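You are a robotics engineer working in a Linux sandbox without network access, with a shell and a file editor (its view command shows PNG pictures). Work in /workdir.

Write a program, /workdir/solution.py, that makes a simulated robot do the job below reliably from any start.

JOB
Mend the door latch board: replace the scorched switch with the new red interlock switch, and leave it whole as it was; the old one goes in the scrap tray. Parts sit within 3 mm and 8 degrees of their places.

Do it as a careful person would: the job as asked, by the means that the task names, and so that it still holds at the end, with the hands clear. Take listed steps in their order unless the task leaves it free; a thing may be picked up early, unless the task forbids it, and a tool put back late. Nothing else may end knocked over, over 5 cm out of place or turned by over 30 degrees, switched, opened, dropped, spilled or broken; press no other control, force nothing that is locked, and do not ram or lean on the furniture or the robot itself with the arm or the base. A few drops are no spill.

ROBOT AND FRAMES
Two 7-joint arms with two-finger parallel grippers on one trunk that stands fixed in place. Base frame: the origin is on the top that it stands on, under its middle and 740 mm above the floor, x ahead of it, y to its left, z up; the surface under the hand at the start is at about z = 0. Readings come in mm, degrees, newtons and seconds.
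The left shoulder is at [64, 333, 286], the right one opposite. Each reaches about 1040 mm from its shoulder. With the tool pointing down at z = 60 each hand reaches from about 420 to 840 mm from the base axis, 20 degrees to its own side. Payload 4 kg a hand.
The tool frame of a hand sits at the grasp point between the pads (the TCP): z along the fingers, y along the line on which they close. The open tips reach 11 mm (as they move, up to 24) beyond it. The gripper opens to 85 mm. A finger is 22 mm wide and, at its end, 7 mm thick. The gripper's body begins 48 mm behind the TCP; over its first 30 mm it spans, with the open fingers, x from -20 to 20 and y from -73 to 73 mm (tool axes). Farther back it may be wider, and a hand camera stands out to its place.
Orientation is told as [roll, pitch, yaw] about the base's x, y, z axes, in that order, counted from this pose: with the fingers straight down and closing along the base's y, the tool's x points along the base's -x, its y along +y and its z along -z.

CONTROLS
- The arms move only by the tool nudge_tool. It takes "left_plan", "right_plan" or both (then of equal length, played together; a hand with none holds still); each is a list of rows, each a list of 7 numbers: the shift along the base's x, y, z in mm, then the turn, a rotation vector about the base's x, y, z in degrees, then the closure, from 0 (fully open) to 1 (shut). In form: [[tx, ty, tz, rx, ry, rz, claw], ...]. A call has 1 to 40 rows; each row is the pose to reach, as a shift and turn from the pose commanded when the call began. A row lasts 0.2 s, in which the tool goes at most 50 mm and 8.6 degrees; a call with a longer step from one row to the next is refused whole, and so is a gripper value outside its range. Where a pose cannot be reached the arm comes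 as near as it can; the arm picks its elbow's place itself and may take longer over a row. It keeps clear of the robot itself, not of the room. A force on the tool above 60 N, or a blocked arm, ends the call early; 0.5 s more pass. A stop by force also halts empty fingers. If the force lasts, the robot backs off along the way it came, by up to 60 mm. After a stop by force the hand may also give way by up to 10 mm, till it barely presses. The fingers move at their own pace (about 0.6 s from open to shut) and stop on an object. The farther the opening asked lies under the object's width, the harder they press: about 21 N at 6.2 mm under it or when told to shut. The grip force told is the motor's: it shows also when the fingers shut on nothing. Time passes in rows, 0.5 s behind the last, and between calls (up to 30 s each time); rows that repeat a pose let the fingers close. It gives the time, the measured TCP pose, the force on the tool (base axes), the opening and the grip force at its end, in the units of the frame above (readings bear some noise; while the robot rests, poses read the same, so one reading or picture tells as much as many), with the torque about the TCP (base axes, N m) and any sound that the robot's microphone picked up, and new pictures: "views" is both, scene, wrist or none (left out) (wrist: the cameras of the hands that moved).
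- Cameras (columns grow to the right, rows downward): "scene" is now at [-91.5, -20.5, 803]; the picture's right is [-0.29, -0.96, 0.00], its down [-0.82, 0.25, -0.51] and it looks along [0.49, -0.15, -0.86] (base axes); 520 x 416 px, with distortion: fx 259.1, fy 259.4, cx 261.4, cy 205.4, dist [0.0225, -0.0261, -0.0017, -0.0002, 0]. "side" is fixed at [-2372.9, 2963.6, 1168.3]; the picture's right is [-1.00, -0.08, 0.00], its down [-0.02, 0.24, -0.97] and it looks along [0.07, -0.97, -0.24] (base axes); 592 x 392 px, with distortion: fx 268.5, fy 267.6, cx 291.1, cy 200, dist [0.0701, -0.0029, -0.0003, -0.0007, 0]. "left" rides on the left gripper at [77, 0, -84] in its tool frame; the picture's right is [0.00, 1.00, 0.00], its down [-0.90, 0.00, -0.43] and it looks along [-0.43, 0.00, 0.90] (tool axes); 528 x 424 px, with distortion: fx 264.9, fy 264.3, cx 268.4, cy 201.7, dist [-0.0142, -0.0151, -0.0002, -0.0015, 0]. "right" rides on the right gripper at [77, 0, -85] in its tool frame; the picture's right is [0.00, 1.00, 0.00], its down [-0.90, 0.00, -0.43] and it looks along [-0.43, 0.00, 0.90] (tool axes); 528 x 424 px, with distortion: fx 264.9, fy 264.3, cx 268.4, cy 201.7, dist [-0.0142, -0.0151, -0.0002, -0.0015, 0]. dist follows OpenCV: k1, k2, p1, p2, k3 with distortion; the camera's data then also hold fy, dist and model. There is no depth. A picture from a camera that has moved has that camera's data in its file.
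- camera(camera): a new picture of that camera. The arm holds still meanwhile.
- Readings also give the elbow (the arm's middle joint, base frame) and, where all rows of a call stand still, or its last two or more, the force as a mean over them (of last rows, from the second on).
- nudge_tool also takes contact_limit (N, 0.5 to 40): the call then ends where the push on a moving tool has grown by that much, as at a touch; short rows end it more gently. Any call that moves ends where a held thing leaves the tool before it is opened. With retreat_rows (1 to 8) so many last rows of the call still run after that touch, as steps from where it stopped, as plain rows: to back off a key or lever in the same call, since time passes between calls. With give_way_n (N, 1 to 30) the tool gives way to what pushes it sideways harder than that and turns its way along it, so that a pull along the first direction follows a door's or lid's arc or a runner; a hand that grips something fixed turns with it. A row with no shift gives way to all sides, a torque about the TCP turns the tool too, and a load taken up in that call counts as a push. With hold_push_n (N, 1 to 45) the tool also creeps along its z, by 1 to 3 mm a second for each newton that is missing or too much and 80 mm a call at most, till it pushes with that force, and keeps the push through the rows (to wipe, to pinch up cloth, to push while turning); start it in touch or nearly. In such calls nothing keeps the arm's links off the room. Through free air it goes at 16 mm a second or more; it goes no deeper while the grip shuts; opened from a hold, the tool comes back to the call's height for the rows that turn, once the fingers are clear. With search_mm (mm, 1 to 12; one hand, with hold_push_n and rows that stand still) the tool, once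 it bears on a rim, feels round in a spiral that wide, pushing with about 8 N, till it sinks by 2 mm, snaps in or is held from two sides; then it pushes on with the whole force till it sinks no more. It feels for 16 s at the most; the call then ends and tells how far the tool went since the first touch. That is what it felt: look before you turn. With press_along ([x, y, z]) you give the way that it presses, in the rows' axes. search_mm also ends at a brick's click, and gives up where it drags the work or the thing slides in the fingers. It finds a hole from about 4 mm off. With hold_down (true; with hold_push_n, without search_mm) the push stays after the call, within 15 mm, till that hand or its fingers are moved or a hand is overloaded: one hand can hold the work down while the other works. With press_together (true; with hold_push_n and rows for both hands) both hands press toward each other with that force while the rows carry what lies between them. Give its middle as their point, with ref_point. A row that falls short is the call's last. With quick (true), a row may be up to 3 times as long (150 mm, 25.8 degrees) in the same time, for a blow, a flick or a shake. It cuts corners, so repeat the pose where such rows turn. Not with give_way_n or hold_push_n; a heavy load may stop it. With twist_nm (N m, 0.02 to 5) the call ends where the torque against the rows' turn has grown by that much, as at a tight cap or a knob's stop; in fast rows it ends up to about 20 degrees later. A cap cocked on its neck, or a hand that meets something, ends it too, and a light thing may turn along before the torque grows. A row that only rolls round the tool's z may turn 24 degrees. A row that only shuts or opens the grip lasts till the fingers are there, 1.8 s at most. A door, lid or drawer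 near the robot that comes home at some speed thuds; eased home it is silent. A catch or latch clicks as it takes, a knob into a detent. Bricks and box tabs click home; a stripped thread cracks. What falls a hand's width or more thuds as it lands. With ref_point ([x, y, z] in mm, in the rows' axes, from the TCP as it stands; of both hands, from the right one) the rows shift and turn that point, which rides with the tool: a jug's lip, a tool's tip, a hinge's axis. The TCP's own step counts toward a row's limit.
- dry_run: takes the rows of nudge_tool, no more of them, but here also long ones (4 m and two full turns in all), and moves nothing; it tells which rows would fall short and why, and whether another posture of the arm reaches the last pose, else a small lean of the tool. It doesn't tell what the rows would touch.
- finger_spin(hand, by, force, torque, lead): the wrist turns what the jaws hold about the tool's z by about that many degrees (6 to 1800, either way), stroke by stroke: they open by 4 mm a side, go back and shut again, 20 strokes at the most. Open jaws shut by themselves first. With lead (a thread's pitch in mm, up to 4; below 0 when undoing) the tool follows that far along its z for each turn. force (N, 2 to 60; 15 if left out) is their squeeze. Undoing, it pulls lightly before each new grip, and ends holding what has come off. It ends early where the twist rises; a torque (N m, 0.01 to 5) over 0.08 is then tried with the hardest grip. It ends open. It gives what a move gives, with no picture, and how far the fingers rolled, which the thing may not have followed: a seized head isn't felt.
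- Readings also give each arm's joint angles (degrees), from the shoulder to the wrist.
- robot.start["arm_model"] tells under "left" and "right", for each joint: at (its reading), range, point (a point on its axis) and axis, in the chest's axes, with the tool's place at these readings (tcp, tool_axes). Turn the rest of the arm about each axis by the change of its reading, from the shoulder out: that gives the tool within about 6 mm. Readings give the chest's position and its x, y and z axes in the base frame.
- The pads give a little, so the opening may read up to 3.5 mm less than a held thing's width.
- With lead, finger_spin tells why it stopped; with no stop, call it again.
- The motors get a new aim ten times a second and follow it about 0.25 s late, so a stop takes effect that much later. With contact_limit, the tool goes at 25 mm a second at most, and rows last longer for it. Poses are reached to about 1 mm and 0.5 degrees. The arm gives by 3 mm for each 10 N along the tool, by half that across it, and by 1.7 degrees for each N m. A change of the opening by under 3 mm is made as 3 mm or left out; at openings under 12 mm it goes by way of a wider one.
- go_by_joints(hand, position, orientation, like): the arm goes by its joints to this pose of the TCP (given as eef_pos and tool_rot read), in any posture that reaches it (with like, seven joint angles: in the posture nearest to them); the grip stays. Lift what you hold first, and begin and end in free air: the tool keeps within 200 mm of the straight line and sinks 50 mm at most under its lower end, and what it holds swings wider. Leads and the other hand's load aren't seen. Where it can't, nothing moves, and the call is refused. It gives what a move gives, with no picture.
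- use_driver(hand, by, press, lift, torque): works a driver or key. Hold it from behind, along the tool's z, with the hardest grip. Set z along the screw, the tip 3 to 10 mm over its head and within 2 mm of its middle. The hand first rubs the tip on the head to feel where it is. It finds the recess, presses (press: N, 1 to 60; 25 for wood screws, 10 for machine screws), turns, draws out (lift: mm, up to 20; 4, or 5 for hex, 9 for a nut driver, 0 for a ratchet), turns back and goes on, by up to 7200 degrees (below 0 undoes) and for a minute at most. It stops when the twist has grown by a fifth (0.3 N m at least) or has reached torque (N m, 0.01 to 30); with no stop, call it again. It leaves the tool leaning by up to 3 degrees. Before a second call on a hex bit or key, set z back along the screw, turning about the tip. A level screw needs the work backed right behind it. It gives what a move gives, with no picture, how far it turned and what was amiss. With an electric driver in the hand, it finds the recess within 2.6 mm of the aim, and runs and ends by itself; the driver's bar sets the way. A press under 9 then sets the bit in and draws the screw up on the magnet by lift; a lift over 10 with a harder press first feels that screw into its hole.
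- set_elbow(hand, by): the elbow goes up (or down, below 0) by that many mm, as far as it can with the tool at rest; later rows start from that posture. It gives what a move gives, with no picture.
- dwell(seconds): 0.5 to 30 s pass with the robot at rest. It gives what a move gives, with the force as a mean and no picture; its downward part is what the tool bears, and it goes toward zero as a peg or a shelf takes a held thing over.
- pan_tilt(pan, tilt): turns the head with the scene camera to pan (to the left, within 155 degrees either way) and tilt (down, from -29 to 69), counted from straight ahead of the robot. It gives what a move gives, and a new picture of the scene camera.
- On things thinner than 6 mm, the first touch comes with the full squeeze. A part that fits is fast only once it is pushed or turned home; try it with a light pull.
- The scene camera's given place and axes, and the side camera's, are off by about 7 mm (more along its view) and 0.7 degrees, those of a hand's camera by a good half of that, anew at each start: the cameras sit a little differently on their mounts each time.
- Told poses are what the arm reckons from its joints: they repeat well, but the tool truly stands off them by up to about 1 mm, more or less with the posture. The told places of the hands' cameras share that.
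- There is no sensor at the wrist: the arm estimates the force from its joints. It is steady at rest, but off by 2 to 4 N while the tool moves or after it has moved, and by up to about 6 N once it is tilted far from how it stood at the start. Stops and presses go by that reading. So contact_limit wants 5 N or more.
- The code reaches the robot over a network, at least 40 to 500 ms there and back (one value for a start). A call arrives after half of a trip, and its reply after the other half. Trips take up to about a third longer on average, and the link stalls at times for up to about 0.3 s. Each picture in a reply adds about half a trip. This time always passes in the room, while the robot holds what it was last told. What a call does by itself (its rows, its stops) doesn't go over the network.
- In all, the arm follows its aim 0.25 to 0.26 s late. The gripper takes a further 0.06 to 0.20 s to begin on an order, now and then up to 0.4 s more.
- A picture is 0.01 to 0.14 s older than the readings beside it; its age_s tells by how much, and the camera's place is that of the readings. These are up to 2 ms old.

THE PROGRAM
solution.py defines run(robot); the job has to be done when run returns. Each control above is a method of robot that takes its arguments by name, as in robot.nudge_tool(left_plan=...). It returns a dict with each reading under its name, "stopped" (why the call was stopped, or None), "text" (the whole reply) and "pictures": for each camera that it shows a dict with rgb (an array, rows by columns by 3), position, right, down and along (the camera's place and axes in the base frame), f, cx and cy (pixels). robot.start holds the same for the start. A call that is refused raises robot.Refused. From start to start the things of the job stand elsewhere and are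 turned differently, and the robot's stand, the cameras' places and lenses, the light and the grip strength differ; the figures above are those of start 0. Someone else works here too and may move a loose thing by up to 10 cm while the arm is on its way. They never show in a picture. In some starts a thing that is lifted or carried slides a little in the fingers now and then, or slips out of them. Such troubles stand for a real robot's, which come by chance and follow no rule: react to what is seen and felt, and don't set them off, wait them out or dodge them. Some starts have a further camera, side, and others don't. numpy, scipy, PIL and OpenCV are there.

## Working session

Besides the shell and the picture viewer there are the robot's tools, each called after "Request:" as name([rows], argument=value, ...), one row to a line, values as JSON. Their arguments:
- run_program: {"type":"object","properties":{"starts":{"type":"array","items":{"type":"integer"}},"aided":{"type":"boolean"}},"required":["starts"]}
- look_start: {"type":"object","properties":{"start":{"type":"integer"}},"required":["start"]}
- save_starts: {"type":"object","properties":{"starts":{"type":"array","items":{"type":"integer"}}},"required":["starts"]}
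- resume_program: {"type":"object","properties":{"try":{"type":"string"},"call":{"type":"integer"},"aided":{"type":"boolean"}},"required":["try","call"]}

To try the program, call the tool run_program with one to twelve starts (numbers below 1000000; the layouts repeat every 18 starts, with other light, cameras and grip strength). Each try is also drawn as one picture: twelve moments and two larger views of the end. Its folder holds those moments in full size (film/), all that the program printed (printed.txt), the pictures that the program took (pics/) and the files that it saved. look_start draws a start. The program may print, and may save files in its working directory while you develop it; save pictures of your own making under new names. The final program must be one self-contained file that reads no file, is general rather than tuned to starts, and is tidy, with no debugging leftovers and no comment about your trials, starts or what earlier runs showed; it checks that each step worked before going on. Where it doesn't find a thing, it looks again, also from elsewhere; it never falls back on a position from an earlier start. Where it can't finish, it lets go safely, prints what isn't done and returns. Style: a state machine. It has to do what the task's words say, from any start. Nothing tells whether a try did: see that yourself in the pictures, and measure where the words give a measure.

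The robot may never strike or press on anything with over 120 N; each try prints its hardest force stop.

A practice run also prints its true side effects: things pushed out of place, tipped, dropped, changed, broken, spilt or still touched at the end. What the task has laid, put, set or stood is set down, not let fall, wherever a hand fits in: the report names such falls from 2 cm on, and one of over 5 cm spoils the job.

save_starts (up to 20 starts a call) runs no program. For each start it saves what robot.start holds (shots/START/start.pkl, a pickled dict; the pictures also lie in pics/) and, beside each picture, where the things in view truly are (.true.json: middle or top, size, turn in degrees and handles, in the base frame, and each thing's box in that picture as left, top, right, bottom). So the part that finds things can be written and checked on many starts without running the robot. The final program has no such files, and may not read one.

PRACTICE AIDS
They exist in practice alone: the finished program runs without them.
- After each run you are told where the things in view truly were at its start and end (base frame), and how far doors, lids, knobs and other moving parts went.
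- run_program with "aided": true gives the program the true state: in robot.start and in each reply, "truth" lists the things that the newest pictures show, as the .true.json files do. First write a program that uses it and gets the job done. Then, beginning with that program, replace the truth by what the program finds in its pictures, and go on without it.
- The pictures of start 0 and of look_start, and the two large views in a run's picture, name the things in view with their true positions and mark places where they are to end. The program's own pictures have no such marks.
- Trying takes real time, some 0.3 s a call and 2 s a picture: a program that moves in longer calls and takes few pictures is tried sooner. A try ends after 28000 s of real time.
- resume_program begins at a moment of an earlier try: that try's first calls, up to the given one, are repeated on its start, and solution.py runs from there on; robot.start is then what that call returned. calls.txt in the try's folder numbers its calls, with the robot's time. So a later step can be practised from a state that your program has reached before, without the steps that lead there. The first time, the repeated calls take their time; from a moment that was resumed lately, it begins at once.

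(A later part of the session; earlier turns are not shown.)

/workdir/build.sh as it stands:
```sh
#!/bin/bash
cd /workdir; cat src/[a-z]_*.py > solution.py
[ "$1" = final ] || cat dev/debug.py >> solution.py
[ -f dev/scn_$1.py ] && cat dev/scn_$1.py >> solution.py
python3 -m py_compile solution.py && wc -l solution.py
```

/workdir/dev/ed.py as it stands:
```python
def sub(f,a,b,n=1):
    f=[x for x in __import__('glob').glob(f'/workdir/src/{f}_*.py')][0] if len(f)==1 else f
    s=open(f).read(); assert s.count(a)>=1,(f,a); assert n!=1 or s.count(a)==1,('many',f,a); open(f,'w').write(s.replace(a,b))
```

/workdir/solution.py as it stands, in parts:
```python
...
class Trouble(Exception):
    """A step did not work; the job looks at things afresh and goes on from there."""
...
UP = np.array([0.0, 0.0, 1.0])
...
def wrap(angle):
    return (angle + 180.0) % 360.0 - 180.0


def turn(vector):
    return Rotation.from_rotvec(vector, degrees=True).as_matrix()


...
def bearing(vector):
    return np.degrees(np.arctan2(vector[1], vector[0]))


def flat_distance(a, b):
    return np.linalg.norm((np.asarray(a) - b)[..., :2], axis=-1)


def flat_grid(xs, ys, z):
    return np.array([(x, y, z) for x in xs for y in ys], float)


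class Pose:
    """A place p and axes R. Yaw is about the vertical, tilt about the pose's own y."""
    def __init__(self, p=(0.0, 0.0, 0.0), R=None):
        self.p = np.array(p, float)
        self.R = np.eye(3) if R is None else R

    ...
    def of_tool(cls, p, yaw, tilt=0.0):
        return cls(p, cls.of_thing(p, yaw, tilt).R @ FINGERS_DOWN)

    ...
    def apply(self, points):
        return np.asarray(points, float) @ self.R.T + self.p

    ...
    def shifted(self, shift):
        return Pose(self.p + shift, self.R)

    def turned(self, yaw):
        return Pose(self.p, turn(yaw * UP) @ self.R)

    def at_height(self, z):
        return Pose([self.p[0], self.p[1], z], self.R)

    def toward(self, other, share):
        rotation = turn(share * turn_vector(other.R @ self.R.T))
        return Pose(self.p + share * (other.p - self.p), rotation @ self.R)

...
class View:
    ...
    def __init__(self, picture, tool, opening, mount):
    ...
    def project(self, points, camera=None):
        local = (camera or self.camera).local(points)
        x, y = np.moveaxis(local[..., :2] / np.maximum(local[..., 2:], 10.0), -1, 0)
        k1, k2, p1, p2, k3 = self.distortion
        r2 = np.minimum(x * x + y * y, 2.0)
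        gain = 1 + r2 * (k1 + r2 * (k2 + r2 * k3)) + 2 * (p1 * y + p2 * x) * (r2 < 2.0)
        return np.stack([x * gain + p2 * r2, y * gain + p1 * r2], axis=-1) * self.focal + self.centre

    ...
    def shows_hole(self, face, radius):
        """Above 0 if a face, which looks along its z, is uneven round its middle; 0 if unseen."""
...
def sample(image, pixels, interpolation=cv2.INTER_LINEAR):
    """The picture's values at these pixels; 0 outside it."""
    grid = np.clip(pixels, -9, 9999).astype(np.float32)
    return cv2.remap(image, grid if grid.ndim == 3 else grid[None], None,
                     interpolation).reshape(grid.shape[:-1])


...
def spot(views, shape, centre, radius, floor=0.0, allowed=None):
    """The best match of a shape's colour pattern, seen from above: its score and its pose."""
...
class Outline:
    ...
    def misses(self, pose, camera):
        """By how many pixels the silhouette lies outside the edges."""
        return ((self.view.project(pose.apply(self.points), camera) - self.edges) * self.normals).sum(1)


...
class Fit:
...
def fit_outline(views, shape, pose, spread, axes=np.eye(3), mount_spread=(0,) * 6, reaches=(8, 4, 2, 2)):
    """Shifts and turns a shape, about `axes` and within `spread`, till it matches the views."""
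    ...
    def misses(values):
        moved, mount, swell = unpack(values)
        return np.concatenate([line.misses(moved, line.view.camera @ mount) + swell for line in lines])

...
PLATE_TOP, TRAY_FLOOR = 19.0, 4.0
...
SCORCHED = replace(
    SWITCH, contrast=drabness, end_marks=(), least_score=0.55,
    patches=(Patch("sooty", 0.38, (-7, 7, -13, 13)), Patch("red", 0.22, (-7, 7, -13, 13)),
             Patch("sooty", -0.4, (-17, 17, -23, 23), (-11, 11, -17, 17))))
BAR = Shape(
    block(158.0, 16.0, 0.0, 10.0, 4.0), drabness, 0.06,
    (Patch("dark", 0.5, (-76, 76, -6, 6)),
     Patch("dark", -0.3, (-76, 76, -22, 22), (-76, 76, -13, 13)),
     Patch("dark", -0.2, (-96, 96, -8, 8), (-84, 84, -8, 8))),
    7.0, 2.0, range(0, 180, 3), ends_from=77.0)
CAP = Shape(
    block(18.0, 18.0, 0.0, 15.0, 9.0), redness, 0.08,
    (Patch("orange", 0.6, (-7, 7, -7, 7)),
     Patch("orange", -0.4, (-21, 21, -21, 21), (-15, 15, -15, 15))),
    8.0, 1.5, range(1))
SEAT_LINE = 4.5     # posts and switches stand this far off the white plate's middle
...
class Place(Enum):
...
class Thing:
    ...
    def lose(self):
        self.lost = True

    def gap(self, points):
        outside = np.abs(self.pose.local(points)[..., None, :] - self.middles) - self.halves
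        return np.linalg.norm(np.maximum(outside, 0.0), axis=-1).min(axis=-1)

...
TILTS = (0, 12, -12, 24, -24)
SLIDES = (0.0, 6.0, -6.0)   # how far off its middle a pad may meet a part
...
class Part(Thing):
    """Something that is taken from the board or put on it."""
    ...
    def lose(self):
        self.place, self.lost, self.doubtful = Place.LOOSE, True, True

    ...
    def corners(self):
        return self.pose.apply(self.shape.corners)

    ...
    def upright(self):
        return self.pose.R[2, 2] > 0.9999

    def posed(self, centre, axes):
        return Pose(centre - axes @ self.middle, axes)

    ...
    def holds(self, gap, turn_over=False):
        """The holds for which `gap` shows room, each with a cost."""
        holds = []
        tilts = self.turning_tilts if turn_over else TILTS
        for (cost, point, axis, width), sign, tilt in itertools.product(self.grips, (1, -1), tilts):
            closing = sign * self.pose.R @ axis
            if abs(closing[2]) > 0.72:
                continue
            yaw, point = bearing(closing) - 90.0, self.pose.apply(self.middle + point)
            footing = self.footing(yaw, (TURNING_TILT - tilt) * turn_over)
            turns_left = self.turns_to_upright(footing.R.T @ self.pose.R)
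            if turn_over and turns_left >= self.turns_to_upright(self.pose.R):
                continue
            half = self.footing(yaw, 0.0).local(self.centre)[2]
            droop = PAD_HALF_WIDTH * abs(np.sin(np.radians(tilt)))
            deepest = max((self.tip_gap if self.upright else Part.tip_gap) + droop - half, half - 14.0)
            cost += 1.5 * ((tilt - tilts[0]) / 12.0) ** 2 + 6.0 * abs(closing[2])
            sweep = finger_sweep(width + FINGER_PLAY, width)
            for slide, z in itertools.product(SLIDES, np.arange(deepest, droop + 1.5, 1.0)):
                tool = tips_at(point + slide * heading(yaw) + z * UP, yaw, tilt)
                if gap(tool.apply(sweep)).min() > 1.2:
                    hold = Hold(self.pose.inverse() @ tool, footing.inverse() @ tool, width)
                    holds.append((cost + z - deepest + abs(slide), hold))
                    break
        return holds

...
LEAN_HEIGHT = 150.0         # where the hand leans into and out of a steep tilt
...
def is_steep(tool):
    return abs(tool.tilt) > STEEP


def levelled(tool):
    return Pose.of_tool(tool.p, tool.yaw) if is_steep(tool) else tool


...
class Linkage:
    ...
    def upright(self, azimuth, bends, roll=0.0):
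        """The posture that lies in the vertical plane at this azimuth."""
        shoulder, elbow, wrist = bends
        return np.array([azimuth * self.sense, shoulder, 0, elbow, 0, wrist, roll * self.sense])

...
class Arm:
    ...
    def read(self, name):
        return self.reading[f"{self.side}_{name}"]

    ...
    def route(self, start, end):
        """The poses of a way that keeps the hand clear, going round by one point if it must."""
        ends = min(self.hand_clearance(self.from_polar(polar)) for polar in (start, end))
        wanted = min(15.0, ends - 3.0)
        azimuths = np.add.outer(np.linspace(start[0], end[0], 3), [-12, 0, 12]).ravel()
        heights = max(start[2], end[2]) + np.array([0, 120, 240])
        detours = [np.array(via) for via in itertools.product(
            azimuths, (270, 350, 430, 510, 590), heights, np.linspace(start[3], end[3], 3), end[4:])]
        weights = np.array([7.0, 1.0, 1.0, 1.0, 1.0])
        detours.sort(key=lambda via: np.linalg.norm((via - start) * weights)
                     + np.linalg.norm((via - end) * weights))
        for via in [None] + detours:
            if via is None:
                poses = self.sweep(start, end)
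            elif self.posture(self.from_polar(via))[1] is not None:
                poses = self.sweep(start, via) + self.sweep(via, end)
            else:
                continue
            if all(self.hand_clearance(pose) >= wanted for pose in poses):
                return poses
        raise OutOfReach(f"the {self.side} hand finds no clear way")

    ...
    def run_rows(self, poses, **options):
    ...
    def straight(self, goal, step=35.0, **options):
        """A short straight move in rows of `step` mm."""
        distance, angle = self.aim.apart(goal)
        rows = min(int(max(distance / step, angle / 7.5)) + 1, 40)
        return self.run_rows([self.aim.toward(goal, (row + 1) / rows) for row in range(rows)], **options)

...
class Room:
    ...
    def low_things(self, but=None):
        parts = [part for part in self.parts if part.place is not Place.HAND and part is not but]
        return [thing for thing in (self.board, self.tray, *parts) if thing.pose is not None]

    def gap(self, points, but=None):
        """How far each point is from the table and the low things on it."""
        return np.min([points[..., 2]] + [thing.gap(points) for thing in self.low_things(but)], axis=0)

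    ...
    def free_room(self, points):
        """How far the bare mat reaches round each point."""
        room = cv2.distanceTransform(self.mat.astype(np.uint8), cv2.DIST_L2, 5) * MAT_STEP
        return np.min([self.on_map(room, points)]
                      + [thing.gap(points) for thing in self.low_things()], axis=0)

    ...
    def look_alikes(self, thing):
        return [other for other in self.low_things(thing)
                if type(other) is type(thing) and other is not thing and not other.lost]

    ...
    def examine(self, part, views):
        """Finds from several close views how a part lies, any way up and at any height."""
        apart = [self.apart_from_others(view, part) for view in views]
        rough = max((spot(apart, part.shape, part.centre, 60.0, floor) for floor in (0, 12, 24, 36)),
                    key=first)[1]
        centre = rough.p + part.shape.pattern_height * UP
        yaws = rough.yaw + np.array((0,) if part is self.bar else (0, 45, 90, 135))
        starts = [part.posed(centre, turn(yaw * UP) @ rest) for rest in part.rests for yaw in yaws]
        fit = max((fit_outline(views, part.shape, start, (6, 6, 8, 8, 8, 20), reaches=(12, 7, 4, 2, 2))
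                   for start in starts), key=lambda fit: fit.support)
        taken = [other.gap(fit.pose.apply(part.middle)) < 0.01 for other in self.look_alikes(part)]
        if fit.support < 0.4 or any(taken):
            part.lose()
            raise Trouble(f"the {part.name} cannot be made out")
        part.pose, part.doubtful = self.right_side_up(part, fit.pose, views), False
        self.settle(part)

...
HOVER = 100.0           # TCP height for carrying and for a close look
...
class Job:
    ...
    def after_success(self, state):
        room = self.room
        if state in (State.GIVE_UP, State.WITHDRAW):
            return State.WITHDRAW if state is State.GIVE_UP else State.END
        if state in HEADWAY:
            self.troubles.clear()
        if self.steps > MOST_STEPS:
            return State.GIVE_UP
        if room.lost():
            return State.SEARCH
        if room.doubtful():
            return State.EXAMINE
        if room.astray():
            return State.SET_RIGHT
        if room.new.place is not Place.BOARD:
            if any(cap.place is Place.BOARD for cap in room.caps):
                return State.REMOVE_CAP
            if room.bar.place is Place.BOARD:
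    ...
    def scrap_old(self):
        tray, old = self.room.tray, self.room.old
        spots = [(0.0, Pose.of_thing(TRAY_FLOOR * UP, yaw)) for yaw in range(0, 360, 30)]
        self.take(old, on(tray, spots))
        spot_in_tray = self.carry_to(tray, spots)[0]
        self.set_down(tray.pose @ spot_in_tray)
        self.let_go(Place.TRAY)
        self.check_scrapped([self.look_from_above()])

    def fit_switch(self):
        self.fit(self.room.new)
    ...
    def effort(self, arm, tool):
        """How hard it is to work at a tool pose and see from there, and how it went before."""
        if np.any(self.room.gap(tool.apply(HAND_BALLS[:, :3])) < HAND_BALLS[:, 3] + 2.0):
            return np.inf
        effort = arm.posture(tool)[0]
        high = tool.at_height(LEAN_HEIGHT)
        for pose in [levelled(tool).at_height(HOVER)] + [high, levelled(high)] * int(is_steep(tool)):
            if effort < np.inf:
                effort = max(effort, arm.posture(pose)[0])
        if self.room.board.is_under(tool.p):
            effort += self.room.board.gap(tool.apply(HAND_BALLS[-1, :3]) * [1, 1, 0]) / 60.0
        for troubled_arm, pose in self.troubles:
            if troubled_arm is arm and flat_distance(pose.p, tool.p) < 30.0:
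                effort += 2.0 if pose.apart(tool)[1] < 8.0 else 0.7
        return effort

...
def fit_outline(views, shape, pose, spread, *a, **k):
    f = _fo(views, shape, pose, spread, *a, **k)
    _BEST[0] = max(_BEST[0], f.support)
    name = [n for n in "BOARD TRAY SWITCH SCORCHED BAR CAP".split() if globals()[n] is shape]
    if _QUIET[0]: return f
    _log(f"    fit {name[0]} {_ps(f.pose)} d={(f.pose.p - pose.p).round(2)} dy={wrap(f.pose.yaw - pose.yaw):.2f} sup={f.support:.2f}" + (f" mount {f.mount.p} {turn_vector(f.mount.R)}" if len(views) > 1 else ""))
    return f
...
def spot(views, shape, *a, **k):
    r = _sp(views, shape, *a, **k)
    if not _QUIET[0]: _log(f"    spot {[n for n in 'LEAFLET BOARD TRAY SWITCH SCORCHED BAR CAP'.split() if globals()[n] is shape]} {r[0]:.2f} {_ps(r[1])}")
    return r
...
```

```bash
cd /workdir; ./build.sh final; python3 -m pyflakes solution.py 2>&1 | head; python3 -m pycodestyle --max-line-length=105 solution.py 2>&1 | head; awk 'length>100{n++} length>104{print FILENAME": "FNR": "length} END{print n" over 100"}' solution.py; python3 - <<'EOF'
import ast,re,collections
s=open('/workdir/solution.py').read(); t=ast.parse(s)
names=set()
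for n in ast.walk(t):
    if isinstance(n,(ast.FunctionDef,ast.ClassDef)): names.add(n.name)
    if isinstance(n,ast.Name) and isinstance(n.ctx,ast.Store): names.add(n.id)
    if isinstance(n,ast.Attribute) and isinstance(n.ctx,ast.Store): names.add(n.attr)
    if isinstance(n,ast.arg): names.add(n.arg)
c=collections.Counter(re.findall(r'\w+',s))
print([n for n in names if c[n]<2])
print(re.findall(r'#[^\n]*(?:start|run |trial|try|tries|debug)[^\n]*',s))
print('open(' in s, 'truth' in s)
EOF
awk 'length>100{print FNR": "$0}' solution.py
```

```text
1785 solution.py
python3.13: No module named pyflakes
python3.13: No module named pycodestyle
solution.py: 306: 105
solution.py: 325: 105
solution.py: 922: 105
solution.py: 1007: 105
solution.py: 1209: 105
29 over 100
['__matmul__']
['# --------------------------------------------------------------------------- geometry', '# vain tries to take it up as it lies']
False False
173:         return np.stack([x * gain + p2 * r2, y * gain + p1 * r2], axis=-1) * self.focal + self.centre
195:         lines = (face @ across).apply(radius * flat_grid((-0.25, 0, 0.25), np.linspace(-1, 1, 11), 0))
293:         points = np.stack([np.interp(marks, run, column) for column in shape.corners[hull].T], axis=1)
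306:         offset = across[peak + 2] + 0.25 * (before - after) / np.minimum(before - 2 * top + after, -1e-6)
315:         return ((self.view.project(pose.apply(self.points), camera) - self.edges) * self.normals).sum(1)
325: def fit_outline(views, shape, pose, spread, axes=np.eye(3), mount_spread=(0,) * 6, reaches=(8, 4, 2, 2)):
338:         return np.concatenate([line.misses(moved, line.view.camera @ mount) + swell for line in lines])
350:         ends_met, ends_seen = ((np.abs(points[:, 0]) > shape.ends_from).sum() for points in (met, seen))
442: BOARD_BOXES = [     # x, y, length, width, top: base, plate, rib; switch, terminals, ramp, collar, post
595:             deepest = max((self.tip_gap if self.upright else Part.tip_gap) + droop - half, half - 14.0)
619:             for slide, z, yaw, tilt in itertools.product(SLIDES, heights, (angle, angle + 180), TILTS):
648:         super().__init__("keeper bar", BAR, [(0, 0, 158, 16, 10)], Place.BOARD, (0, SEAT_LINE, 29.3))
661:         super().__init__("retainer cap", CAP, [(0, 0, 18, 18, 15)], Place.BOARD, (x, SEAT_LINE, 40.0))
743:         joints = self.upright(bearing(span), np.degrees([shoulder, elbow, np.pi - shoulder - elbow]),
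840:             slack = np.minimum(joints - self.linkage.limits[:, 0], self.linkage.limits[:, 1] - joints)
877:             azimuths, (270, 350, 430, 510, 590), heights, np.linspace(start[3], end[3], 3), end[4:])]
922:         return self.run_rows([self.aim.toward(goal, (row + 1) / rows) for row in range(rows)], **options)
1003:             poses = [Pose.of_tool(turned.apply([ahead, side, 0]), turned.yaw) for side in (-sway, sway)]
1007:         picks = np.unique(np.linspace(0, len(choices) - 1, count).round().astype(int)) if choices else []
1077:         return np.min([points[..., 2]] + [thing.gap(points) for thing in self.low_things(but)], axis=0)
1192:         rough = max((spot(apart, part.shape, part.centre, 60.0, floor) for floor in (0, 12, 24, 36)),
1197:         fit = max((fit_outline(views, part.shape, start, (6, 6, 8, 8, 8, 20), reaches=(12, 7, 4, 2, 2))
1209:             seen = [view.shows_hole(way @ face, radius) for view in views for face, radius in part.holes]
1228:         level = level.shifted((TRAY_FLOOR * in_tray - level.apply(part.shape.corners)[:, 2].min()) * UP)
1488:         return min(self.arms, key=lambda arm: abs(flat_distance(point, arm.linkage.shoulder) - 430.0)
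1509:         points = points[(self.room.free_room(points) > 70.0) & (np.linalg.norm(points, axis=1) < 520.0)]
1562:             score, pose = spot([view], SCORCHED, room.tray.pose.p, 60.0, TRAY_FLOOR, room.tray.is_under)
1577:         for pose in [levelled(tool).at_height(HOVER)] + [high, levelled(high)] * int(is_steep(tool)):
1683:         arm.straight(arm.aim.shifted((6.0 + part.pin_length * seated) * UP), 2.0, contact_limit=35.0)
```

```bash
cd /workdir; cp -r src dev/src_v2b; cat > /tmp/e.py <<'EOF'
exec(open('dev/ed.py').read())
sub('b','''        return np.stack([x * gain + p2 * r2, y * gain + p1 * r2], axis=-1) * self.focal + self.centre
''','''        distorted = np.stack([x * gain + p2 * r2, y * gain + p1 * r2], axis=-1)
        return distorted * self.focal + self.centre
''')
sub('b','''        lines = (face @ across).apply(radius * flat_grid((-0.25, 0, 0.25), np.linspace(-1, 1, 11), 0))
        shades = np.log(sample(self.rgb[..., 0], self.project(lines)) + 0.01).reshape(3, -1)
''','''        lines = radius * flat_grid((-0.25, 0, 0.25), np.linspace(-1, 1, 11), 0)
        pixels = self.project((face @ across).apply(lines))
        shades = np.log(sample(self.rgb[..., 0], pixels) + 0.01).reshape(3, -1)
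''')
sub('b','''        points = np.stack([np.interp(marks, run, column) for column in shape.corners[hull].T], axis=1)
''','''        points = np.array([np.interp(marks, run, column) for column in shape.corners[hull].T]).T
''')
sub('b','''        offset = across[peak + 2] + 0.25 * (before - after) / np.minimum(before - 2 * top + after, -1e-6)
''','''        bend = np.minimum(before - 2 * top + after, -1e-6)
        offset = across[peak + 2] + 0.25 * (before - after) / bend
''')
sub('b','''        return ((self.view.project(pose.apply(self.points), camera) - self.edges) * self.normals).sum(1)
''','''        pixels = self.view.project(pose.apply(self.points), camera)
        return ((pixels - self.edges) * self.normals).sum(axis=1)
''')
sub('b','''def fit_outline(views, shape, pose, spread, axes=np.eye(3), mount_spread=(0,) * 6, reaches=(8, 4, 2, 2)):
''','''def fit_outline(views, shape, pose, spread, axes=np.eye(3), mount_spread=(0,) * 6,
                reaches=(8, 4, 2, 2)):
''')
sub('b','''        return np.concatenate([line.misses(moved, line.view.camera @ mount) + swell for line in lines])
''','''        return np.hstack([line.misses(moved, line.view.camera @ mount) for line in lines]) + swell
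''')
sub('b','''        ends_met, ends_seen = ((np.abs(points[:, 0]) > shape.ends_from).sum() for points in (met, seen))
''','''        ends_met, ends_seen = (np.sum(np.abs(points[:, 0]) > shape.ends_from)
                               for points in (met, seen))
''')
sub('c','''BOARD_BOXES = [     # x, y, length, width, top: base, plate, rib; switch, terminals, ramp, collar, post
    (0, SEAT_LINE, 180, 100, 16), (0, 0, 163, 76, PLATE_TOP), (0, -13, 96, 3, 24),
    *[(side * x, *rest) for side in (-1, 1) for x, *rest in (
        (39, SEAT_LINE, 20, 28, 29.3), (39, 22.5, 14, 8, 26.8), (44, -27, 32, 9, 29),
        (68, SEAT_LINE, 16, 16, 29.3), (68, SEAT_LINE, 6, 6, 48))]]
''','''BOARD_BOXES = [     # x, y, length, width, top
    (0, SEAT_LINE, 180, 100, 16),           # base
    (0, 0, 163, 76, PLATE_TOP),             # plate
    (0, -13, 96, 3, 24),                    # rib
    *[(side * x, *rest) for side in (-1, 1) for x, *rest in (
        (39, SEAT_LINE, 20, 28, 29.3),      # neighbouring switch
        (39, 22.5, 14, 8, 26.8),            # its terminals
        (44, -27, 32, 9, 29),               # ramp
        (68, SEAT_LINE, 16, 16, 29.3),      # collar
        (68, SEAT_LINE, 6, 6, 48))]]        # post
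''')
sub('c','''        tilts = self.turning_tilts if turn_over else TILTS
''','''        tilts = self.turning_tilts if turn_over else TILTS
        tip_gap = self.tip_gap if self.upright else Part.tip_gap
''')
sub('c','''max((self.tip_gap if self.upright else Part.tip_gap) + droop - half, half - 14.0)''','''max(tip_gap + droop - half, half - 14.0)''')
sub('c','''            for slide, z, yaw, tilt in itertools.product(SLIDES, heights, (angle, angle + 180), TILTS):
''','''            yaws = (angle, angle + 180)
            for slide, z, yaw, tilt in itertools.product(SLIDES, heights, yaws, TILTS):
''')
sub('c','''        super().__init__("keeper bar", BAR, [(0, 0, 158, 16, 10)], Place.BOARD, (0, SEAT_LINE, 29.3))
''','''        boxes = [(0, 0, 158, 16, 10)]
        super().__init__("keeper bar", BAR, boxes, Place.BOARD, (0, SEAT_LINE, 29.3))
''')
sub('c','''        super().__init__("retainer cap", CAP, [(0, 0, 18, 18, 15)], Place.BOARD, (x, SEAT_LINE, 40.0))
''','''        boxes = [(0, 0, 18, 18, 15)]
        super().__init__("retainer cap", CAP, boxes, Place.BOARD, (x, SEAT_LINE, 40.0))
''')
sub('d','''        joints = self.upright(bearing(span), np.degrees([shoulder, elbow, np.pi - shoulder - elbow]),
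                              wrap(pose.yaw - bearing(span) - 180.0))
''','''        bends = np.degrees([shoulder, elbow, np.pi - shoulder - elbow])
        joints = self.upright(bearing(span), bends, wrap(pose.yaw - bearing(span) - 180.0))
''')
sub('d','''            slack = np.minimum(joints - self.linkage.limits[:, 0], self.linkage.limits[:, 1] - joints)
''','''            lowest, highest = self.linkage.limits.T
            slack = np.minimum(joints - lowest, highest - joints)
''')
sub('d','''        detours = [np.array(via) for via in itertools.product(
            azimuths, (270, 350, 430, 510, 590), heights, np.linspace(start[3], end[3], 3), end[4:])]
''','''        rolls = np.linspace(start[3], end[3], 3)
        detours = [np.array(via) for via in itertools.product(
            azimuths, range(270, 600, 80), heights, rolls, end[4:])]
''')
sub('d','''        return self.run_rows([self.aim.toward(goal, (row + 1) / rows) for row in range(rows)], **options)
''','''        poses = [self.aim.toward(goal, (row + 1) / rows) for row in range(rows)]
        return self.run_rows(poses, **options)
''')
sub('d','''            poses = [Pose.of_tool(turned.apply([ahead, side, 0]), turned.yaw) for side in (-sway, sway)]
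''','''            poses = [Pose.of_tool(turned.apply([ahead, y, 0]), turned.yaw) for y in (-sway, sway)]
''')
sub('d','''        picks = np.unique(np.linspace(0, len(choices) - 1, count).round().astype(int)) if choices else []
''','''        if not choices:
            return []
        picks = np.unique(np.linspace(0, len(choices) - 1, count).round().astype(int))
''')
sub('e','''        return np.min([points[..., 2]] + [thing.gap(points) for thing in self.low_things(but)], axis=0)
''','''        gaps = [thing.gap(points) for thing in self.low_things(but)]
        return np.min([points[..., 2], *gaps], axis=0)
''')
sub('e','''        rough = max((spot(apart, part.shape, part.centre, 60.0, floor) for floor in (0, 12, 24, 36)),
                    key=first)[1]
''','''        matches = [spot(apart, part.shape, part.centre, 60.0, floor) for floor in (0, 12, 24, 36)]
        rough = max(matches, key=first)[1]
''')
sub('e','''        starts = [part.posed(centre, turn(yaw * UP) @ rest) for rest in part.rests for yaw in yaws]
        fit = max((fit_outline(views, part.shape, start, (6, 6, 8, 8, 8, 20), reaches=(12, 7, 4, 2, 2))
                   for start in starts), key=lambda fit: fit.support)
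''','''        guesses = [part.posed(centre, turn(yaw * UP) @ rest) for rest in part.rests for yaw in yaws]
        fits = [fit_outline(views, part.shape, guess, (6, 6, 8, 8, 8, 20), reaches=(12, 7, 4, 2, 2))
                for guess in guesses]
        fit = max(fits, key=lambda fit: fit.support)
''')
sub('e','''        taken = [other.gap(fit.pose.apply(part.middle)) < 0.01 for other in self.look_alikes(part)]
        if fit.support < 0.4 or any(taken):
''','''        centre = fit.pose.apply(part.middle)
        if fit.support < 0.4 or any(other.gap(centre) < 0.01 for other in self.look_alikes(part)):
''')
sub('e','''            seen = [view.shows_hole(way @ face, radius) for view in views for face, radius in part.holes]
''','''            seen = [view.shows_hole(way @ face, radius) for view in views
                    for face, radius in part.holes]
''')
sub('e','''        level = level.shifted((TRAY_FLOOR * in_tray - level.apply(part.shape.corners)[:, 2].min()) * UP)
''','''        lowest = level.apply(part.shape.corners)[:, 2].min()
        level = level.shifted((TRAY_FLOOR * in_tray - lowest) * UP)
''')
sub('f','''        return min(self.arms, key=lambda arm: abs(flat_distance(point, arm.linkage.shoulder) - 430.0)
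                   + 150.0 * (arm is not self.arm))
''','''        def awkwardness(arm):
            distance = flat_distance(point, arm.linkage.shoulder)
            return abs(distance - 430.0) + 150.0 * (arm is not self.arm)

        return min(self.arms, key=awkwardness)
''')
sub('f','''        points = points[(self.room.free_room(points) > 70.0) & (np.linalg.norm(points, axis=1) < 520.0)]
''','''        within_reach = np.linalg.norm(points, axis=1) < 520.0
        points = points[within_reach & (self.room.free_room(points) > 70.0)]
''')
sub('f','''        room = self.room
        for view in views:
            score, pose = spot([view], SCORCHED, room.tray.pose.p, 60.0, TRAY_FLOOR, room.tray.is_under)
            if score > SCORCHED.least_score:
                room.old.pose = pose
                return
        room.old.lose()
        raise Trouble(f"the {room.old.name} is not seen in the tray")
''','''        tray, old = self.room.tray, self.room.old
        for view in views:
            score, pose = spot([view], SCORCHED, tray.pose.p, 60.0, TRAY_FLOOR, tray.is_under)
            if score > SCORCHED.least_score:
                old.pose = pose
                return
        old.lose()
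        raise Trouble(f"the {old.name} is not seen in the tray")
''')
sub('f','''        high = tool.at_height(LEAN_HEIGHT)
        for pose in [levelled(tool).at_height(HOVER)] + [high, levelled(high)] * int(is_steep(tool)):
''','''        on_the_way = [levelled(tool).at_height(HOVER)]
        if is_steep(tool):
            on_the_way += [tool.at_height(LEAN_HEIGHT), levelled(tool).at_height(LEAN_HEIGHT)]
        for pose in on_the_way:
''')
sub('f','''        arm.straight(arm.aim.shifted((6.0 + part.pin_length * seated) * UP), 2.0, contact_limit=35.0)
''','''        off_the_pins = arm.aim.shifted((6.0 + part.pin_length * seated) * UP)
        arm.straight(off_the_pins, 2.0, contact_limit=35.0)
''')
sub('c','# vain tries to take it up as it lies','# how often the fingers have missed it as it lies')
EOF
python3 /tmp/e.py; ./build.sh final;  awk 'length>100{print FNR": "$0}' solution.py
```

```text
1816 solution.py
```

Request:
run_program(starts=[43,44,45,46,47,48,49,50,51,52,53,54], aided=false)

```text
start 43: the program ran to its end; ended at 337 s after 195 calls; force stops 0; side effects: none; picture: runs/034_start43/film.png
truly, at the start (base frame, mm): latch board middle [365.0, -272.0, 24.0], turned -56.0 degrees; grey monitor switch middle [347.0, -237.0, 24.0], turned -56.0 degrees; red interlock switch middle [180.0, -230.0, 5.0], turned -8.0 degrees; blue sensing switch middle [392.0, -303.0, 24.0], turned -56.0 degrees; keeper bar middle [365.0, -272.0, 34.0], turned -56.0 degrees; retainer cap middle [327.0, -216.0, 47.0], turned -56.0 degrees; retainer cap middle [404.0, -328.0, 47.0], turned -56.0 degrees; scorched switch middle [369.0, -270.0, 24.0], turned -56.0 degrees; scrap top [511.0, -387.0, 4.0], turned -45.0 degrees; leaflet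 middle [481.0, -50.0, 133.0], turned -57.0 degrees; scrap tray middle [511.0, -387.0, 12.0], turned -45.0 degrees
truly, at the end (base frame, mm): latch board middle [365.0, -272.0, 24.0], turned -56.0 degrees; grey monitor switch middle [347.0, -237.0, 24.0], turned -56.0 degrees; red interlock switch middle [370.0, -270.0, 24.0], turned -55.0 degrees; blue sensing switch middle [392.0, -303.0, 24.0], turned -56.0 degrees; keeper bar middle [365.0, -272.0, 34.0], turned -56.0 degrees; retainer cap middle [327.0, -215.0, 47.0], turned -56.0 degrees; retainer cap middle [404.0, -328.0, 47.0], turned -56.0 degrees; scorched switch middle [515.0, -385.0, 9.0], turned -45.0 degrees; scrap top [511.0, -387.0, 4.0], turned -45.0 degrees; leaflet middle [481.0, -50.0, 133.0], turned -57.0 degrees; scrap tray middle [511.0, -387.0, 12.0], turned -45.0 degrees
The latch board is mended.

start 44: the program ran to its end; ended at 323 s after 173 calls; force stops 0; side effects: none; picture: runs/034_start44/film.png
truly, at the start (base frame, mm): latch board middle [230.0, -22.0, 24.0], turned -76.0 degrees; grey monitor switch middle [225.0, 16.0, 24.0], turned -76.0 degrees; red interlock switch middle [256.0, 206.0, 5.0], turned 81.0 degrees; blue sensing switch middle [243.0, -62.0, 24.0], turned -76.0 degrees; keeper bar middle [230.0, -22.0, 34.0], turned -76.0 degrees; retainer cap middle [214.0, 44.0, 47.0], turned -76.0 degrees; retainer cap middle [246.0, -89.0, 47.0], turned -76.0 degrees; scorched switch middle [234.0, -23.0, 24.0], turned -76.0 degrees; scrap top [287.0, -235.0, 4.0], turned -90.0 degrees; leaflet middle [523.0, 63.0, 133.0], turned -86.0 degrees; scrap tray middle [287.0, -235.0, 12.0], turned -90.0 degrees
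truly, at the end (base frame, mm): latch board middle [230.0, -22.0, 24.0], turned -76.0 degrees; grey monitor switch middle [225.0, 16.0, 24.0], turned -76.0 degrees; red interlock switch middle [234.0, -23.0, 24.0], turned -76.0 degrees; blue sensing switch middle [243.0, -62.0, 24.0], turned -76.0 degrees; keeper bar middle [230.0, -23.0, 34.0], turned -77.0 degrees; retainer cap middle [214.0, 44.0, 47.0], turned -78.0 degrees; retainer cap middle [246.0, -89.0, 47.0], turned -75.0 degrees; scorched switch middle [290.0, -236.0, 9.0], turned -90.0 degrees; scrap top [287.0, -235.0, 4.0], turned -90.0 degrees; scrap tray middle [287.0, -235.0, 12.0], turned -90.0 degrees; leaflet middle [523.0, 63.0, 133.0], turned -86.0 degrees
The latch board is mended.

start 45: the program ran to its end; ended at 296 s after 178 calls; force stops 0; side effects: none; picture: runs/034_start45/film.png
truly, at the start (base frame, mm): latch board middle [232.0, 191.0, 24.0], turned -52.0 degrees; grey monitor switch middle [212.0, 224.0, 24.0], turned -52.0 degrees; red interlock switch middle [65.0, 176.0, 5.0], turned -77.0 degrees; blue sensing switch middle [260.0, 160.0, 24.0], turned -52.0 degrees; keeper bar middle [232.0, 190.0, 34.0], turned -52.0 degrees; retainer cap middle [190.0, 244.0, 47.0], turned -52.0 degrees; retainer cap middle [273.0, 137.0, 47.0], turned -52.0 degrees; scorched switch middle [236.0, 192.0, 24.0], turned -52.0 degrees; scrap top [187.0, -35.0, 4.0], turned -90.0 degrees; leaflet middle [491.0, 239.0, 133.0], turned -94.0 degrees; scrap tray middle [187.0, -35.0, 12.0], turned -90.0 degrees
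truly, at the end (base frame, mm): latch board middle [232.0, 191.0, 24.0], turned -52.0 degrees; grey monitor switch middle [212.0, 224.0, 24.0], turned -52.0 degrees; red interlock switch middle [236.0, 192.0, 24.0], turned -53.0 degrees; blue sensing switch middle [260.0, 160.0, 24.0], turned -52.0 degrees; keeper bar middle [232.0, 191.0, 34.0], turned -52.0 degrees; retainer cap middle [191.0, 244.0, 47.0], turned -53.0 degrees; retainer cap middle [273.0, 137.0, 47.0], turned -50.0 degrees; scorched switch middle [193.0, -33.0, 9.0], turned -60.0 degrees; scrap top [187.0, -35.0, 4.0], turned -90.0 degrees; leaflet middle [491.0, 239.0, 133.0], turned -94.0 degrees; scrap tray middle [187.0, -35.0, 12.0], turned -90.0 degrees
FIT_BAR: the hand is not over the keeper bar
The latch board is mended.

start 46: the program ran to its end; ended at 337 s after 199 calls; force stops 0; side effects: none; picture: runs/034_start46/film.png
truly, at the start (base frame, mm): latch board middle [176.0, 13.0, 24.0], turned -56.0 degrees; grey monitor switch middle [158.0, 48.0, 24.0], turned -56.0 degrees; red interlock switch middle [286.0, 343.0, 5.0], turned 18.0 degrees; blue sensing switch middle [202.0, -19.0, 24.0], turned -56.0 degrees; keeper bar middle [176.0, 13.0, 34.0], turned -56.0 degrees; retainer cap middle [138.0, 69.0, 47.0], turned -56.0 degrees; retainer cap middle [214.0, -43.0, 47.0], turned -56.0 degrees; scorched switch middle [180.0, 14.0, 24.0], turned -56.0 degrees; scrap top [287.0, -185.0, 4.0], turned -90.0 degrees; leaflet middle [497.0, 194.0, 133.0], turned -105.0 degrees; scrap tray middle [287.0, -185.0, 12.0], turned -90.0 degrees
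truly, at the end (base frame, mm): latch board middle [176.0, 13.0, 24.0], turned -56.0 degrees; grey monitor switch middle [158.0, 48.0, 24.0], turned -56.0 degrees; red interlock switch middle [180.0, 15.0, 24.0], turned -55.0 degrees; blue sensing switch middle [202.0, -19.0, 24.0], turned -56.0 degrees; keeper bar middle [176.0, 13.0, 34.0], turned -56.0 degrees; retainer cap middle [138.0, 69.0, 47.0], turned -57.0 degrees; retainer cap middle [214.0, -43.0, 47.0], turned -55.0 degrees; scorched switch middle [288.0, -183.0, 9.0], turned -60.0 degrees; scrap top [287.0, -185.0, 4.0], turned -90.0 degrees; scrap tray middle [287.0, -185.0, 12.0], turned -90.0 degrees; leaflet middle [497.0, 194.0, 133.0], turned -105.0 degrees
SCRAP_OLD: the scorched switch slipped out of the fingers
The latch board is mended.

start 47: the program ran to its end; ended at 441 s after 204 calls; force stops 0; side effects: none; picture: runs/034_start47/film.png
truly, at the start (base frame, mm): latch board middle [280.0, 114.0, 24.0], turned -93.0 degrees; grey monitor switch middle [286.0, 152.0, 24.0], turned -93.0 degrees; red interlock switch middle [176.0, -156.0, 5.0], turned 117.0 degrees; blue sensing switch middle [283.0, 72.0, 24.0], turned -93.0 degrees; keeper bar middle [280.0, 114.0, 34.0], turned -93.0 degrees; retainer cap middle [284.0, 181.0, 47.0], turned -93.0 degrees; retainer cap middle [277.0, 46.0, 47.0], turned -93.0 degrees; scorched switch middle [285.0, 112.0, 24.0], turned -93.0 degrees; scrap top [287.0, -235.0, 4.0], turned -90.0 degrees; leaflet middle [571.0, -21.0, 133.0], turned -93.0 degrees; scrap tray middle [287.0, -235.0, 12.0], turned -90.0 degrees
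truly, at the end (base frame, mm): latch board middle [280.0, 113.0, 24.0], turned -93.0 degrees; grey monitor switch middle [286.0, 152.0, 24.0], turned -93.0 degrees; red interlock switch middle [285.0, 112.0, 24.0], turned -93.0 degrees; blue sensing switch middle [283.0, 72.0, 24.0], turned -93.0 degrees; keeper bar middle [280.0, 113.0, 34.0], turned -93.0 degrees; retainer cap middle [284.0, 181.0, 47.0], turned -94.0 degrees; retainer cap middle [277.0, 46.0, 47.0], turned -92.0 degrees; scorched switch middle [296.0, -237.0, 9.0], turned -90.0 degrees; scrap top [287.0, -235.0, 4.0], turned -90.0 degrees; leaflet middle [571.0, -21.0, 133.0], turned -93.0 degrees; scrap tray middle [287.0, -235.0, 12.0], turned -90.0 degrees
SCRAP_OLD: the scorched switch is not seen in the tray
The latch board is mended.

start 48: the program ran to its end; ended at 279 s after 169 calls; force stops 0; side effects: none; picture: runs/034_start48/film.png
truly, at the start (base frame, mm): latch board middle [185.0, 98.0, 24.0], turned -131.0 degrees; leaflet middle [497.0, 130.0, 133.0], turned -87.0 degrees; scrap tray middle [237.0, -185.0, 12.0], turned -90.0 degrees
truly, at the end (base frame, mm): latch board middle [185.0, 98.0, 24.0], turned -131.0 degrees; grey monitor switch middle [214.0, 124.0, 24.0], turned -131.0 degrees; red interlock switch middle [188.0, 95.0, 24.0], turned -131.0 degrees; blue sensing switch middle [161.0, 64.0, 24.0], turned -131.0 degrees; keeper bar middle [185.0, 98.0, 34.0], turned -131.0 degrees; retainer cap middle [230.0, 149.0, 47.0], turned -132.0 degrees; retainer cap middle [140.0, 47.0, 47.0], turned -131.0 degrees; leaflet middle [497.0, 130.0, 133.0], turned -87.0 degrees; scrap tray middle [237.0, -185.0, 12.0], turned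 -90.0 degrees
The latch board is mended.

start 49: the program ran to its end; ended at 415 s after 223 calls; force stops 0; side effects: none; picture: runs/034_start49/film.png
truly, at the start (base frame, mm): latch board middle [28.0, 164.0, 24.0], turned -49.0 degrees; red interlock switch middle [187.0, 351.0, 5.0], turned -26.0 degrees; keeper bar middle [28.0, 164.0, 34.0], turned -49.0 degrees; retainer cap middle [-17.0, 215.0, 47.0], turned -49.0 degrees; retainer cap middle [72.0, 112.0, 47.0], turned -49.0 degrees; scrap top [238.0, 36.0, 4.0], turned -23.0 degrees; leaflet middle [487.0, 220.0, 133.0], turned -97.0 degrees; scrap tray middle [238.0, 36.0, 12.0], turned -23.0 degrees
truly, at the end (base frame, mm): latch board middle [28.0, 164.0, 24.0], turned -49.0 degrees; grey monitor switch middle [6.0, 196.0, 24.0], turned -49.0 degrees; red interlock switch middle [32.0, 166.0, 24.0], turned -49.0 degrees; blue sensing switch middle [58.0, 135.0, 24.0], turned -49.0 degrees; keeper bar middle [28.0, 164.0, 34.0], turned -49.0 degrees; retainer cap middle [-17.0, 215.0, 47.0], turned -48.0 degrees; retainer cap middle [72.0, 112.0, 47.0], turned -48.0 degrees; scorched switch middle [242.0, 38.0, 9.0], turned -53.0 degrees; scrap top [238.0, 36.0, 4.0], turned -23.0 degrees; scrap tray middle [238.0, 36.0, 12.0], turned -23.0 degrees
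FIT_BAR: the keeper bar slipped out of the fingers
The latch board is mended.

start 50: the program ran to its end; ended at 346 s after 189 calls; force stops 0; side effects: none; picture: runs/034_start50/film.png
truly, at the start (base frame, mm): latch board middle [246.0, -21.0, 24.0], turned -92.0 degrees; grey monitor switch middle [251.0, 18.0, 24.0], turned -92.0 degrees; blue sensing switch middle [249.0, -62.0, 24.0], turned -92.0 degrees; keeper bar middle [246.0, -21.0, 34.0], turned -92.0 degrees; retainer cap middle [248.0, 47.0, 47.0], turned -92.0 degrees; retainer cap middle [243.0, -89.0, 47.0], turned -92.0 degrees; scorched switch middle [250.0, -22.0, 24.0], turned -92.0 degrees; scrap top [287.0, -235.0, 4.0], turned -90.0 degrees; leaflet middle [470.0, 78.0, 133.0], turned -80.0 degrees; scrap tray middle [287.0, -235.0, 12.0], turned -90.0 degrees
truly, at the end (base frame, mm): latch board middle [246.0, -21.0, 24.0], turned -92.0 degrees; grey monitor switch middle [251.0, 18.0, 24.0], turned -92.0 degrees; red interlock switch middle [250.0, -22.0, 24.0], turned -92.0 degrees; blue sensing switch middle [249.0, -62.0, 24.0], turned -92.0 degrees; keeper bar middle [246.0, -21.0, 34.0], turned -92.0 degrees; retainer cap middle [248.0, 47.0, 47.0], turned -91.0 degrees; retainer cap middle [243.0, -89.0, 47.0], turned -92.0 degrees; scrap tray middle [287.0, -235.0, 12.0], turned -90.0 degrees; leaflet middle [470.0, 78.0, 133.0], turned -80.0 degrees
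The latch board is mended.

start 51: the program ran to its end; ended at 479 s after 247 calls; force stops 0; side effects: none; picture: runs/034_start51/film.png
truly, at the start (base frame, mm): latch board middle [227.0, -3.0, 24.0], turned -83.0 degrees; leaflet middle [486.0, -3.0, 133.0], turned -89.0 degrees; scrap tray middle [237.0, -185.0, 12.0], turned -90.0 degrees
truly, at the end (base frame, mm): latch board middle [227.0, -3.0, 24.0], turned -83.0 degrees; grey monitor switch middle [227.0, 36.0, 24.0], turned -83.0 degrees; red interlock switch middle [231.0, -4.0, 24.0], turned -83.0 degrees; blue sensing switch middle [236.0, -43.0, 24.0], turned -83.0 degrees; keeper bar middle [227.0, -3.0, 34.0], turned -84.0 degrees; retainer cap middle [220.0, 65.0, 47.0], turned -87.0 degrees; retainer cap middle [235.0, -70.0, 47.0], turned -84.0 degrees; scrap tray middle [237.0, -185.0, 12.0], turned -90.0 degrees; leaflet middle [486.0, -3.0, 133.0], turned -89.0 degrees
FIT_BAR: the hand is not over the keeper bar
FIT_BAR: the left arm cannot go to [ 113. -227.  100.]
FIT_BAR: the left arm cannot go to [ 113. -227.  100.]
FIT_BAR: the keeper bar had to be moved first
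FIT_BAR: the left arm cannot go to [ 119. -242.  100.]
The latch board is mended.

start 52: the program ran to its end; ended at 304 s after 176 calls; force stops 0; side effects: none; picture: runs/034_start52/film.png
truly, at the start (base frame, mm): latch board middle [222.0, 47.0, 24.0], turned -16.0 degrees; red interlock switch middle [218.0, 264.0, 5.0], turned 154.0 degrees; blue sensing switch middle [263.0, 39.0, 24.0], turned -16.0 degrees; keeper bar middle [222.0, 47.0, 34.0], turned -16.0 degrees; retainer cap middle [288.0, 28.0, 47.0], turned -16.0 degrees; scorched switch middle [224.0, 50.0, 24.0], turned -16.0 degrees; leaflet middle [475.0, 138.0, 133.0], turned -79.0 degrees; scrap tray middle [237.0, -185.0, 12.0], turned -90.0 degrees
truly, at the end (base frame, mm): latch board middle [222.0, 47.0, 24.0], turned -16.0 degrees; grey monitor switch middle [186.0, 61.0, 24.0], turned -16.0 degrees; red interlock switch middle [225.0, 50.0, 24.0], turned -15.0 degrees; blue sensing switch middle [263.0, 39.0, 24.0], turned -16.0 degrees; keeper bar middle [222.0, 47.0, 34.0], turned -16.0 degrees; retainer cap middle [157.0, 65.0, 47.0], turned -16.0 degrees; retainer cap middle [287.0, 28.0, 47.0], turned -15.0 degrees; scorched switch middle [240.0, -180.0, 9.0], turned -30.0 degrees; leaflet middle [475.0, 138.0, 133.0], turned -79.0 degrees; scrap tray middle [237.0, -185.0, 12.0], turned -90.0 degrees
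The latch board is mended.

start 53: the program ran to its end; ended at 271 s after 169 calls; force stops 0; side effects: none; picture: runs/034_start53/film.png
truly, at the start (base frame, mm): latch board middle [219.0, 16.0, 24.0], turned -68.0 degrees; grey monitor switch middle [209.0, 53.0, 24.0], turned -68.0 degrees; red interlock switch middle [248.0, 183.0, 5.0], turned 78.0 degrees; blue sensing switch middle [239.0, -21.0, 24.0], turned -68.0 degrees; keeper bar middle [219.0, 16.0, 34.0], turned -68.0 degrees; retainer cap middle [245.0, -47.0, 47.0], turned -68.0 degrees; scorched switch middle [224.0, 16.0, 24.0], turned -68.0 degrees; scrap top [237.0, -185.0, 4.0], turned -90.0 degrees; leaflet middle [516.0, -16.0, 133.0], turned -84.0 degrees; scrap tray middle [237.0, -185.0, 12.0], turned -90.0 degrees
truly, at the end (base frame, mm): latch board middle [219.0, 16.0, 24.0], turned -68.0 degrees; grey monitor switch middle [209.0, 53.0, 24.0], turned -68.0 degrees; red interlock switch middle [224.0, 16.0, 24.0], turned -68.0 degrees; blue sensing switch middle [239.0, -21.0, 24.0], turned -68.0 degrees; keeper bar middle [219.0, 16.0, 34.0], turned -68.0 degrees; retainer cap middle [194.0, 79.0, 47.0], turned -69.0 degrees; retainer cap middle [245.0, -47.0, 47.0], turned -67.0 degrees; scorched switch middle [244.0, -183.0, 9.0], turned -60.0 degrees; scrap top [237.0, -185.0, 4.0], turned -90.0 degrees; scrap tray middle [237.0, -185.0, 12.0], turned -90.0 degrees; leaflet middle [516.0, -16.0, 133.0], turned -84.0 degrees
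The latch board is mended.

start 54: the program ran to its end; ended at 332 s after 195 calls; force stops 0; side effects: none; picture: runs/034_start54/film.png
truly, at the start (base frame, mm): latch board middle [377.0, -217.0, 24.0], turned -24.0 degrees; grey monitor switch middle [344.0, -198.0, 24.0], turned -24.0 degrees; red interlock switch middle [213.0, -115.0, 5.0], turned -129.0 degrees; blue sensing switch middle [417.0, -230.0, 24.0], turned -24.0 degrees; keeper bar middle [377.0, -217.0, 34.0], turned -24.0 degrees; retainer cap middle [315.0, -190.0, 47.0], turned -24.0 degrees; retainer cap middle [439.0, -245.0, 47.0], turned -24.0 degrees; scorched switch middle [380.0, -214.0, 24.0], turned -24.0 degrees; scrap top [511.0, -387.0, 4.0], turned -45.0 degrees; leaflet middle [551.0, -71.0, 133.0], turned -40.0 degrees; scrap tray middle [511.0, -387.0, 12.0], turned -45.0 degrees
truly, at the end (base frame, mm): latch board middle [377.0, -217.0, 24.0], turned -24.0 degrees; grey monitor switch middle [344.0, -198.0, 24.0], turned -24.0 degrees; red interlock switch middle [380.0, -214.0, 24.0], turned -24.0 degrees; blue sensing switch middle [417.0, -230.0, 24.0], turned -24.0 degrees; keeper bar middle [378.0, -218.0, 34.0], turned -24.0 degrees; retainer cap middle [315.0, -189.0, 47.0], turned -25.0 degrees; retainer cap middle [439.0, -245.0, 47.0], turned -24.0 degrees; scorched switch middle [514.0, -383.0, 9.0], turned -15.0 degrees; scrap top [511.0, -387.0, 4.0], turned -45.0 degrees; leaflet middle [551.0, -71.0, 133.0], turned -40.0 degrees; scrap tray middle [511.0, -387.0, 12.0], turned -45.0 degrees
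The latch board is mended.
```

```bash
cd /workdir; for s in 48 50 51; do ls runs/034_start$s/pics | grep png | tail -6 | tr '\n' ' '; echo; done; python3 - <<'EOF'
import cv2,glob,numpy as np
rows=[]
for s in (48,50,51):
    f=sorted(x for x in glob.glob(f'runs/034_start{s}/pics/*.png'))
    rows.append(np.hstack([cv2.imread(x) for x in f[-3:]]))
cv2.imwrite('view/a.png',np.vstack(rows))
EOF
```

```text
183_right.png 185_right.png 193_right.png 195_right.png 197_right.png 201_right.png 
206_left.png 208_left.png 216_left.png 218_left.png 220_left.png 223_left.png 
268_left.png 270_left.png 277_left.png 280_left.png 282_left.png 285_left.png 
```

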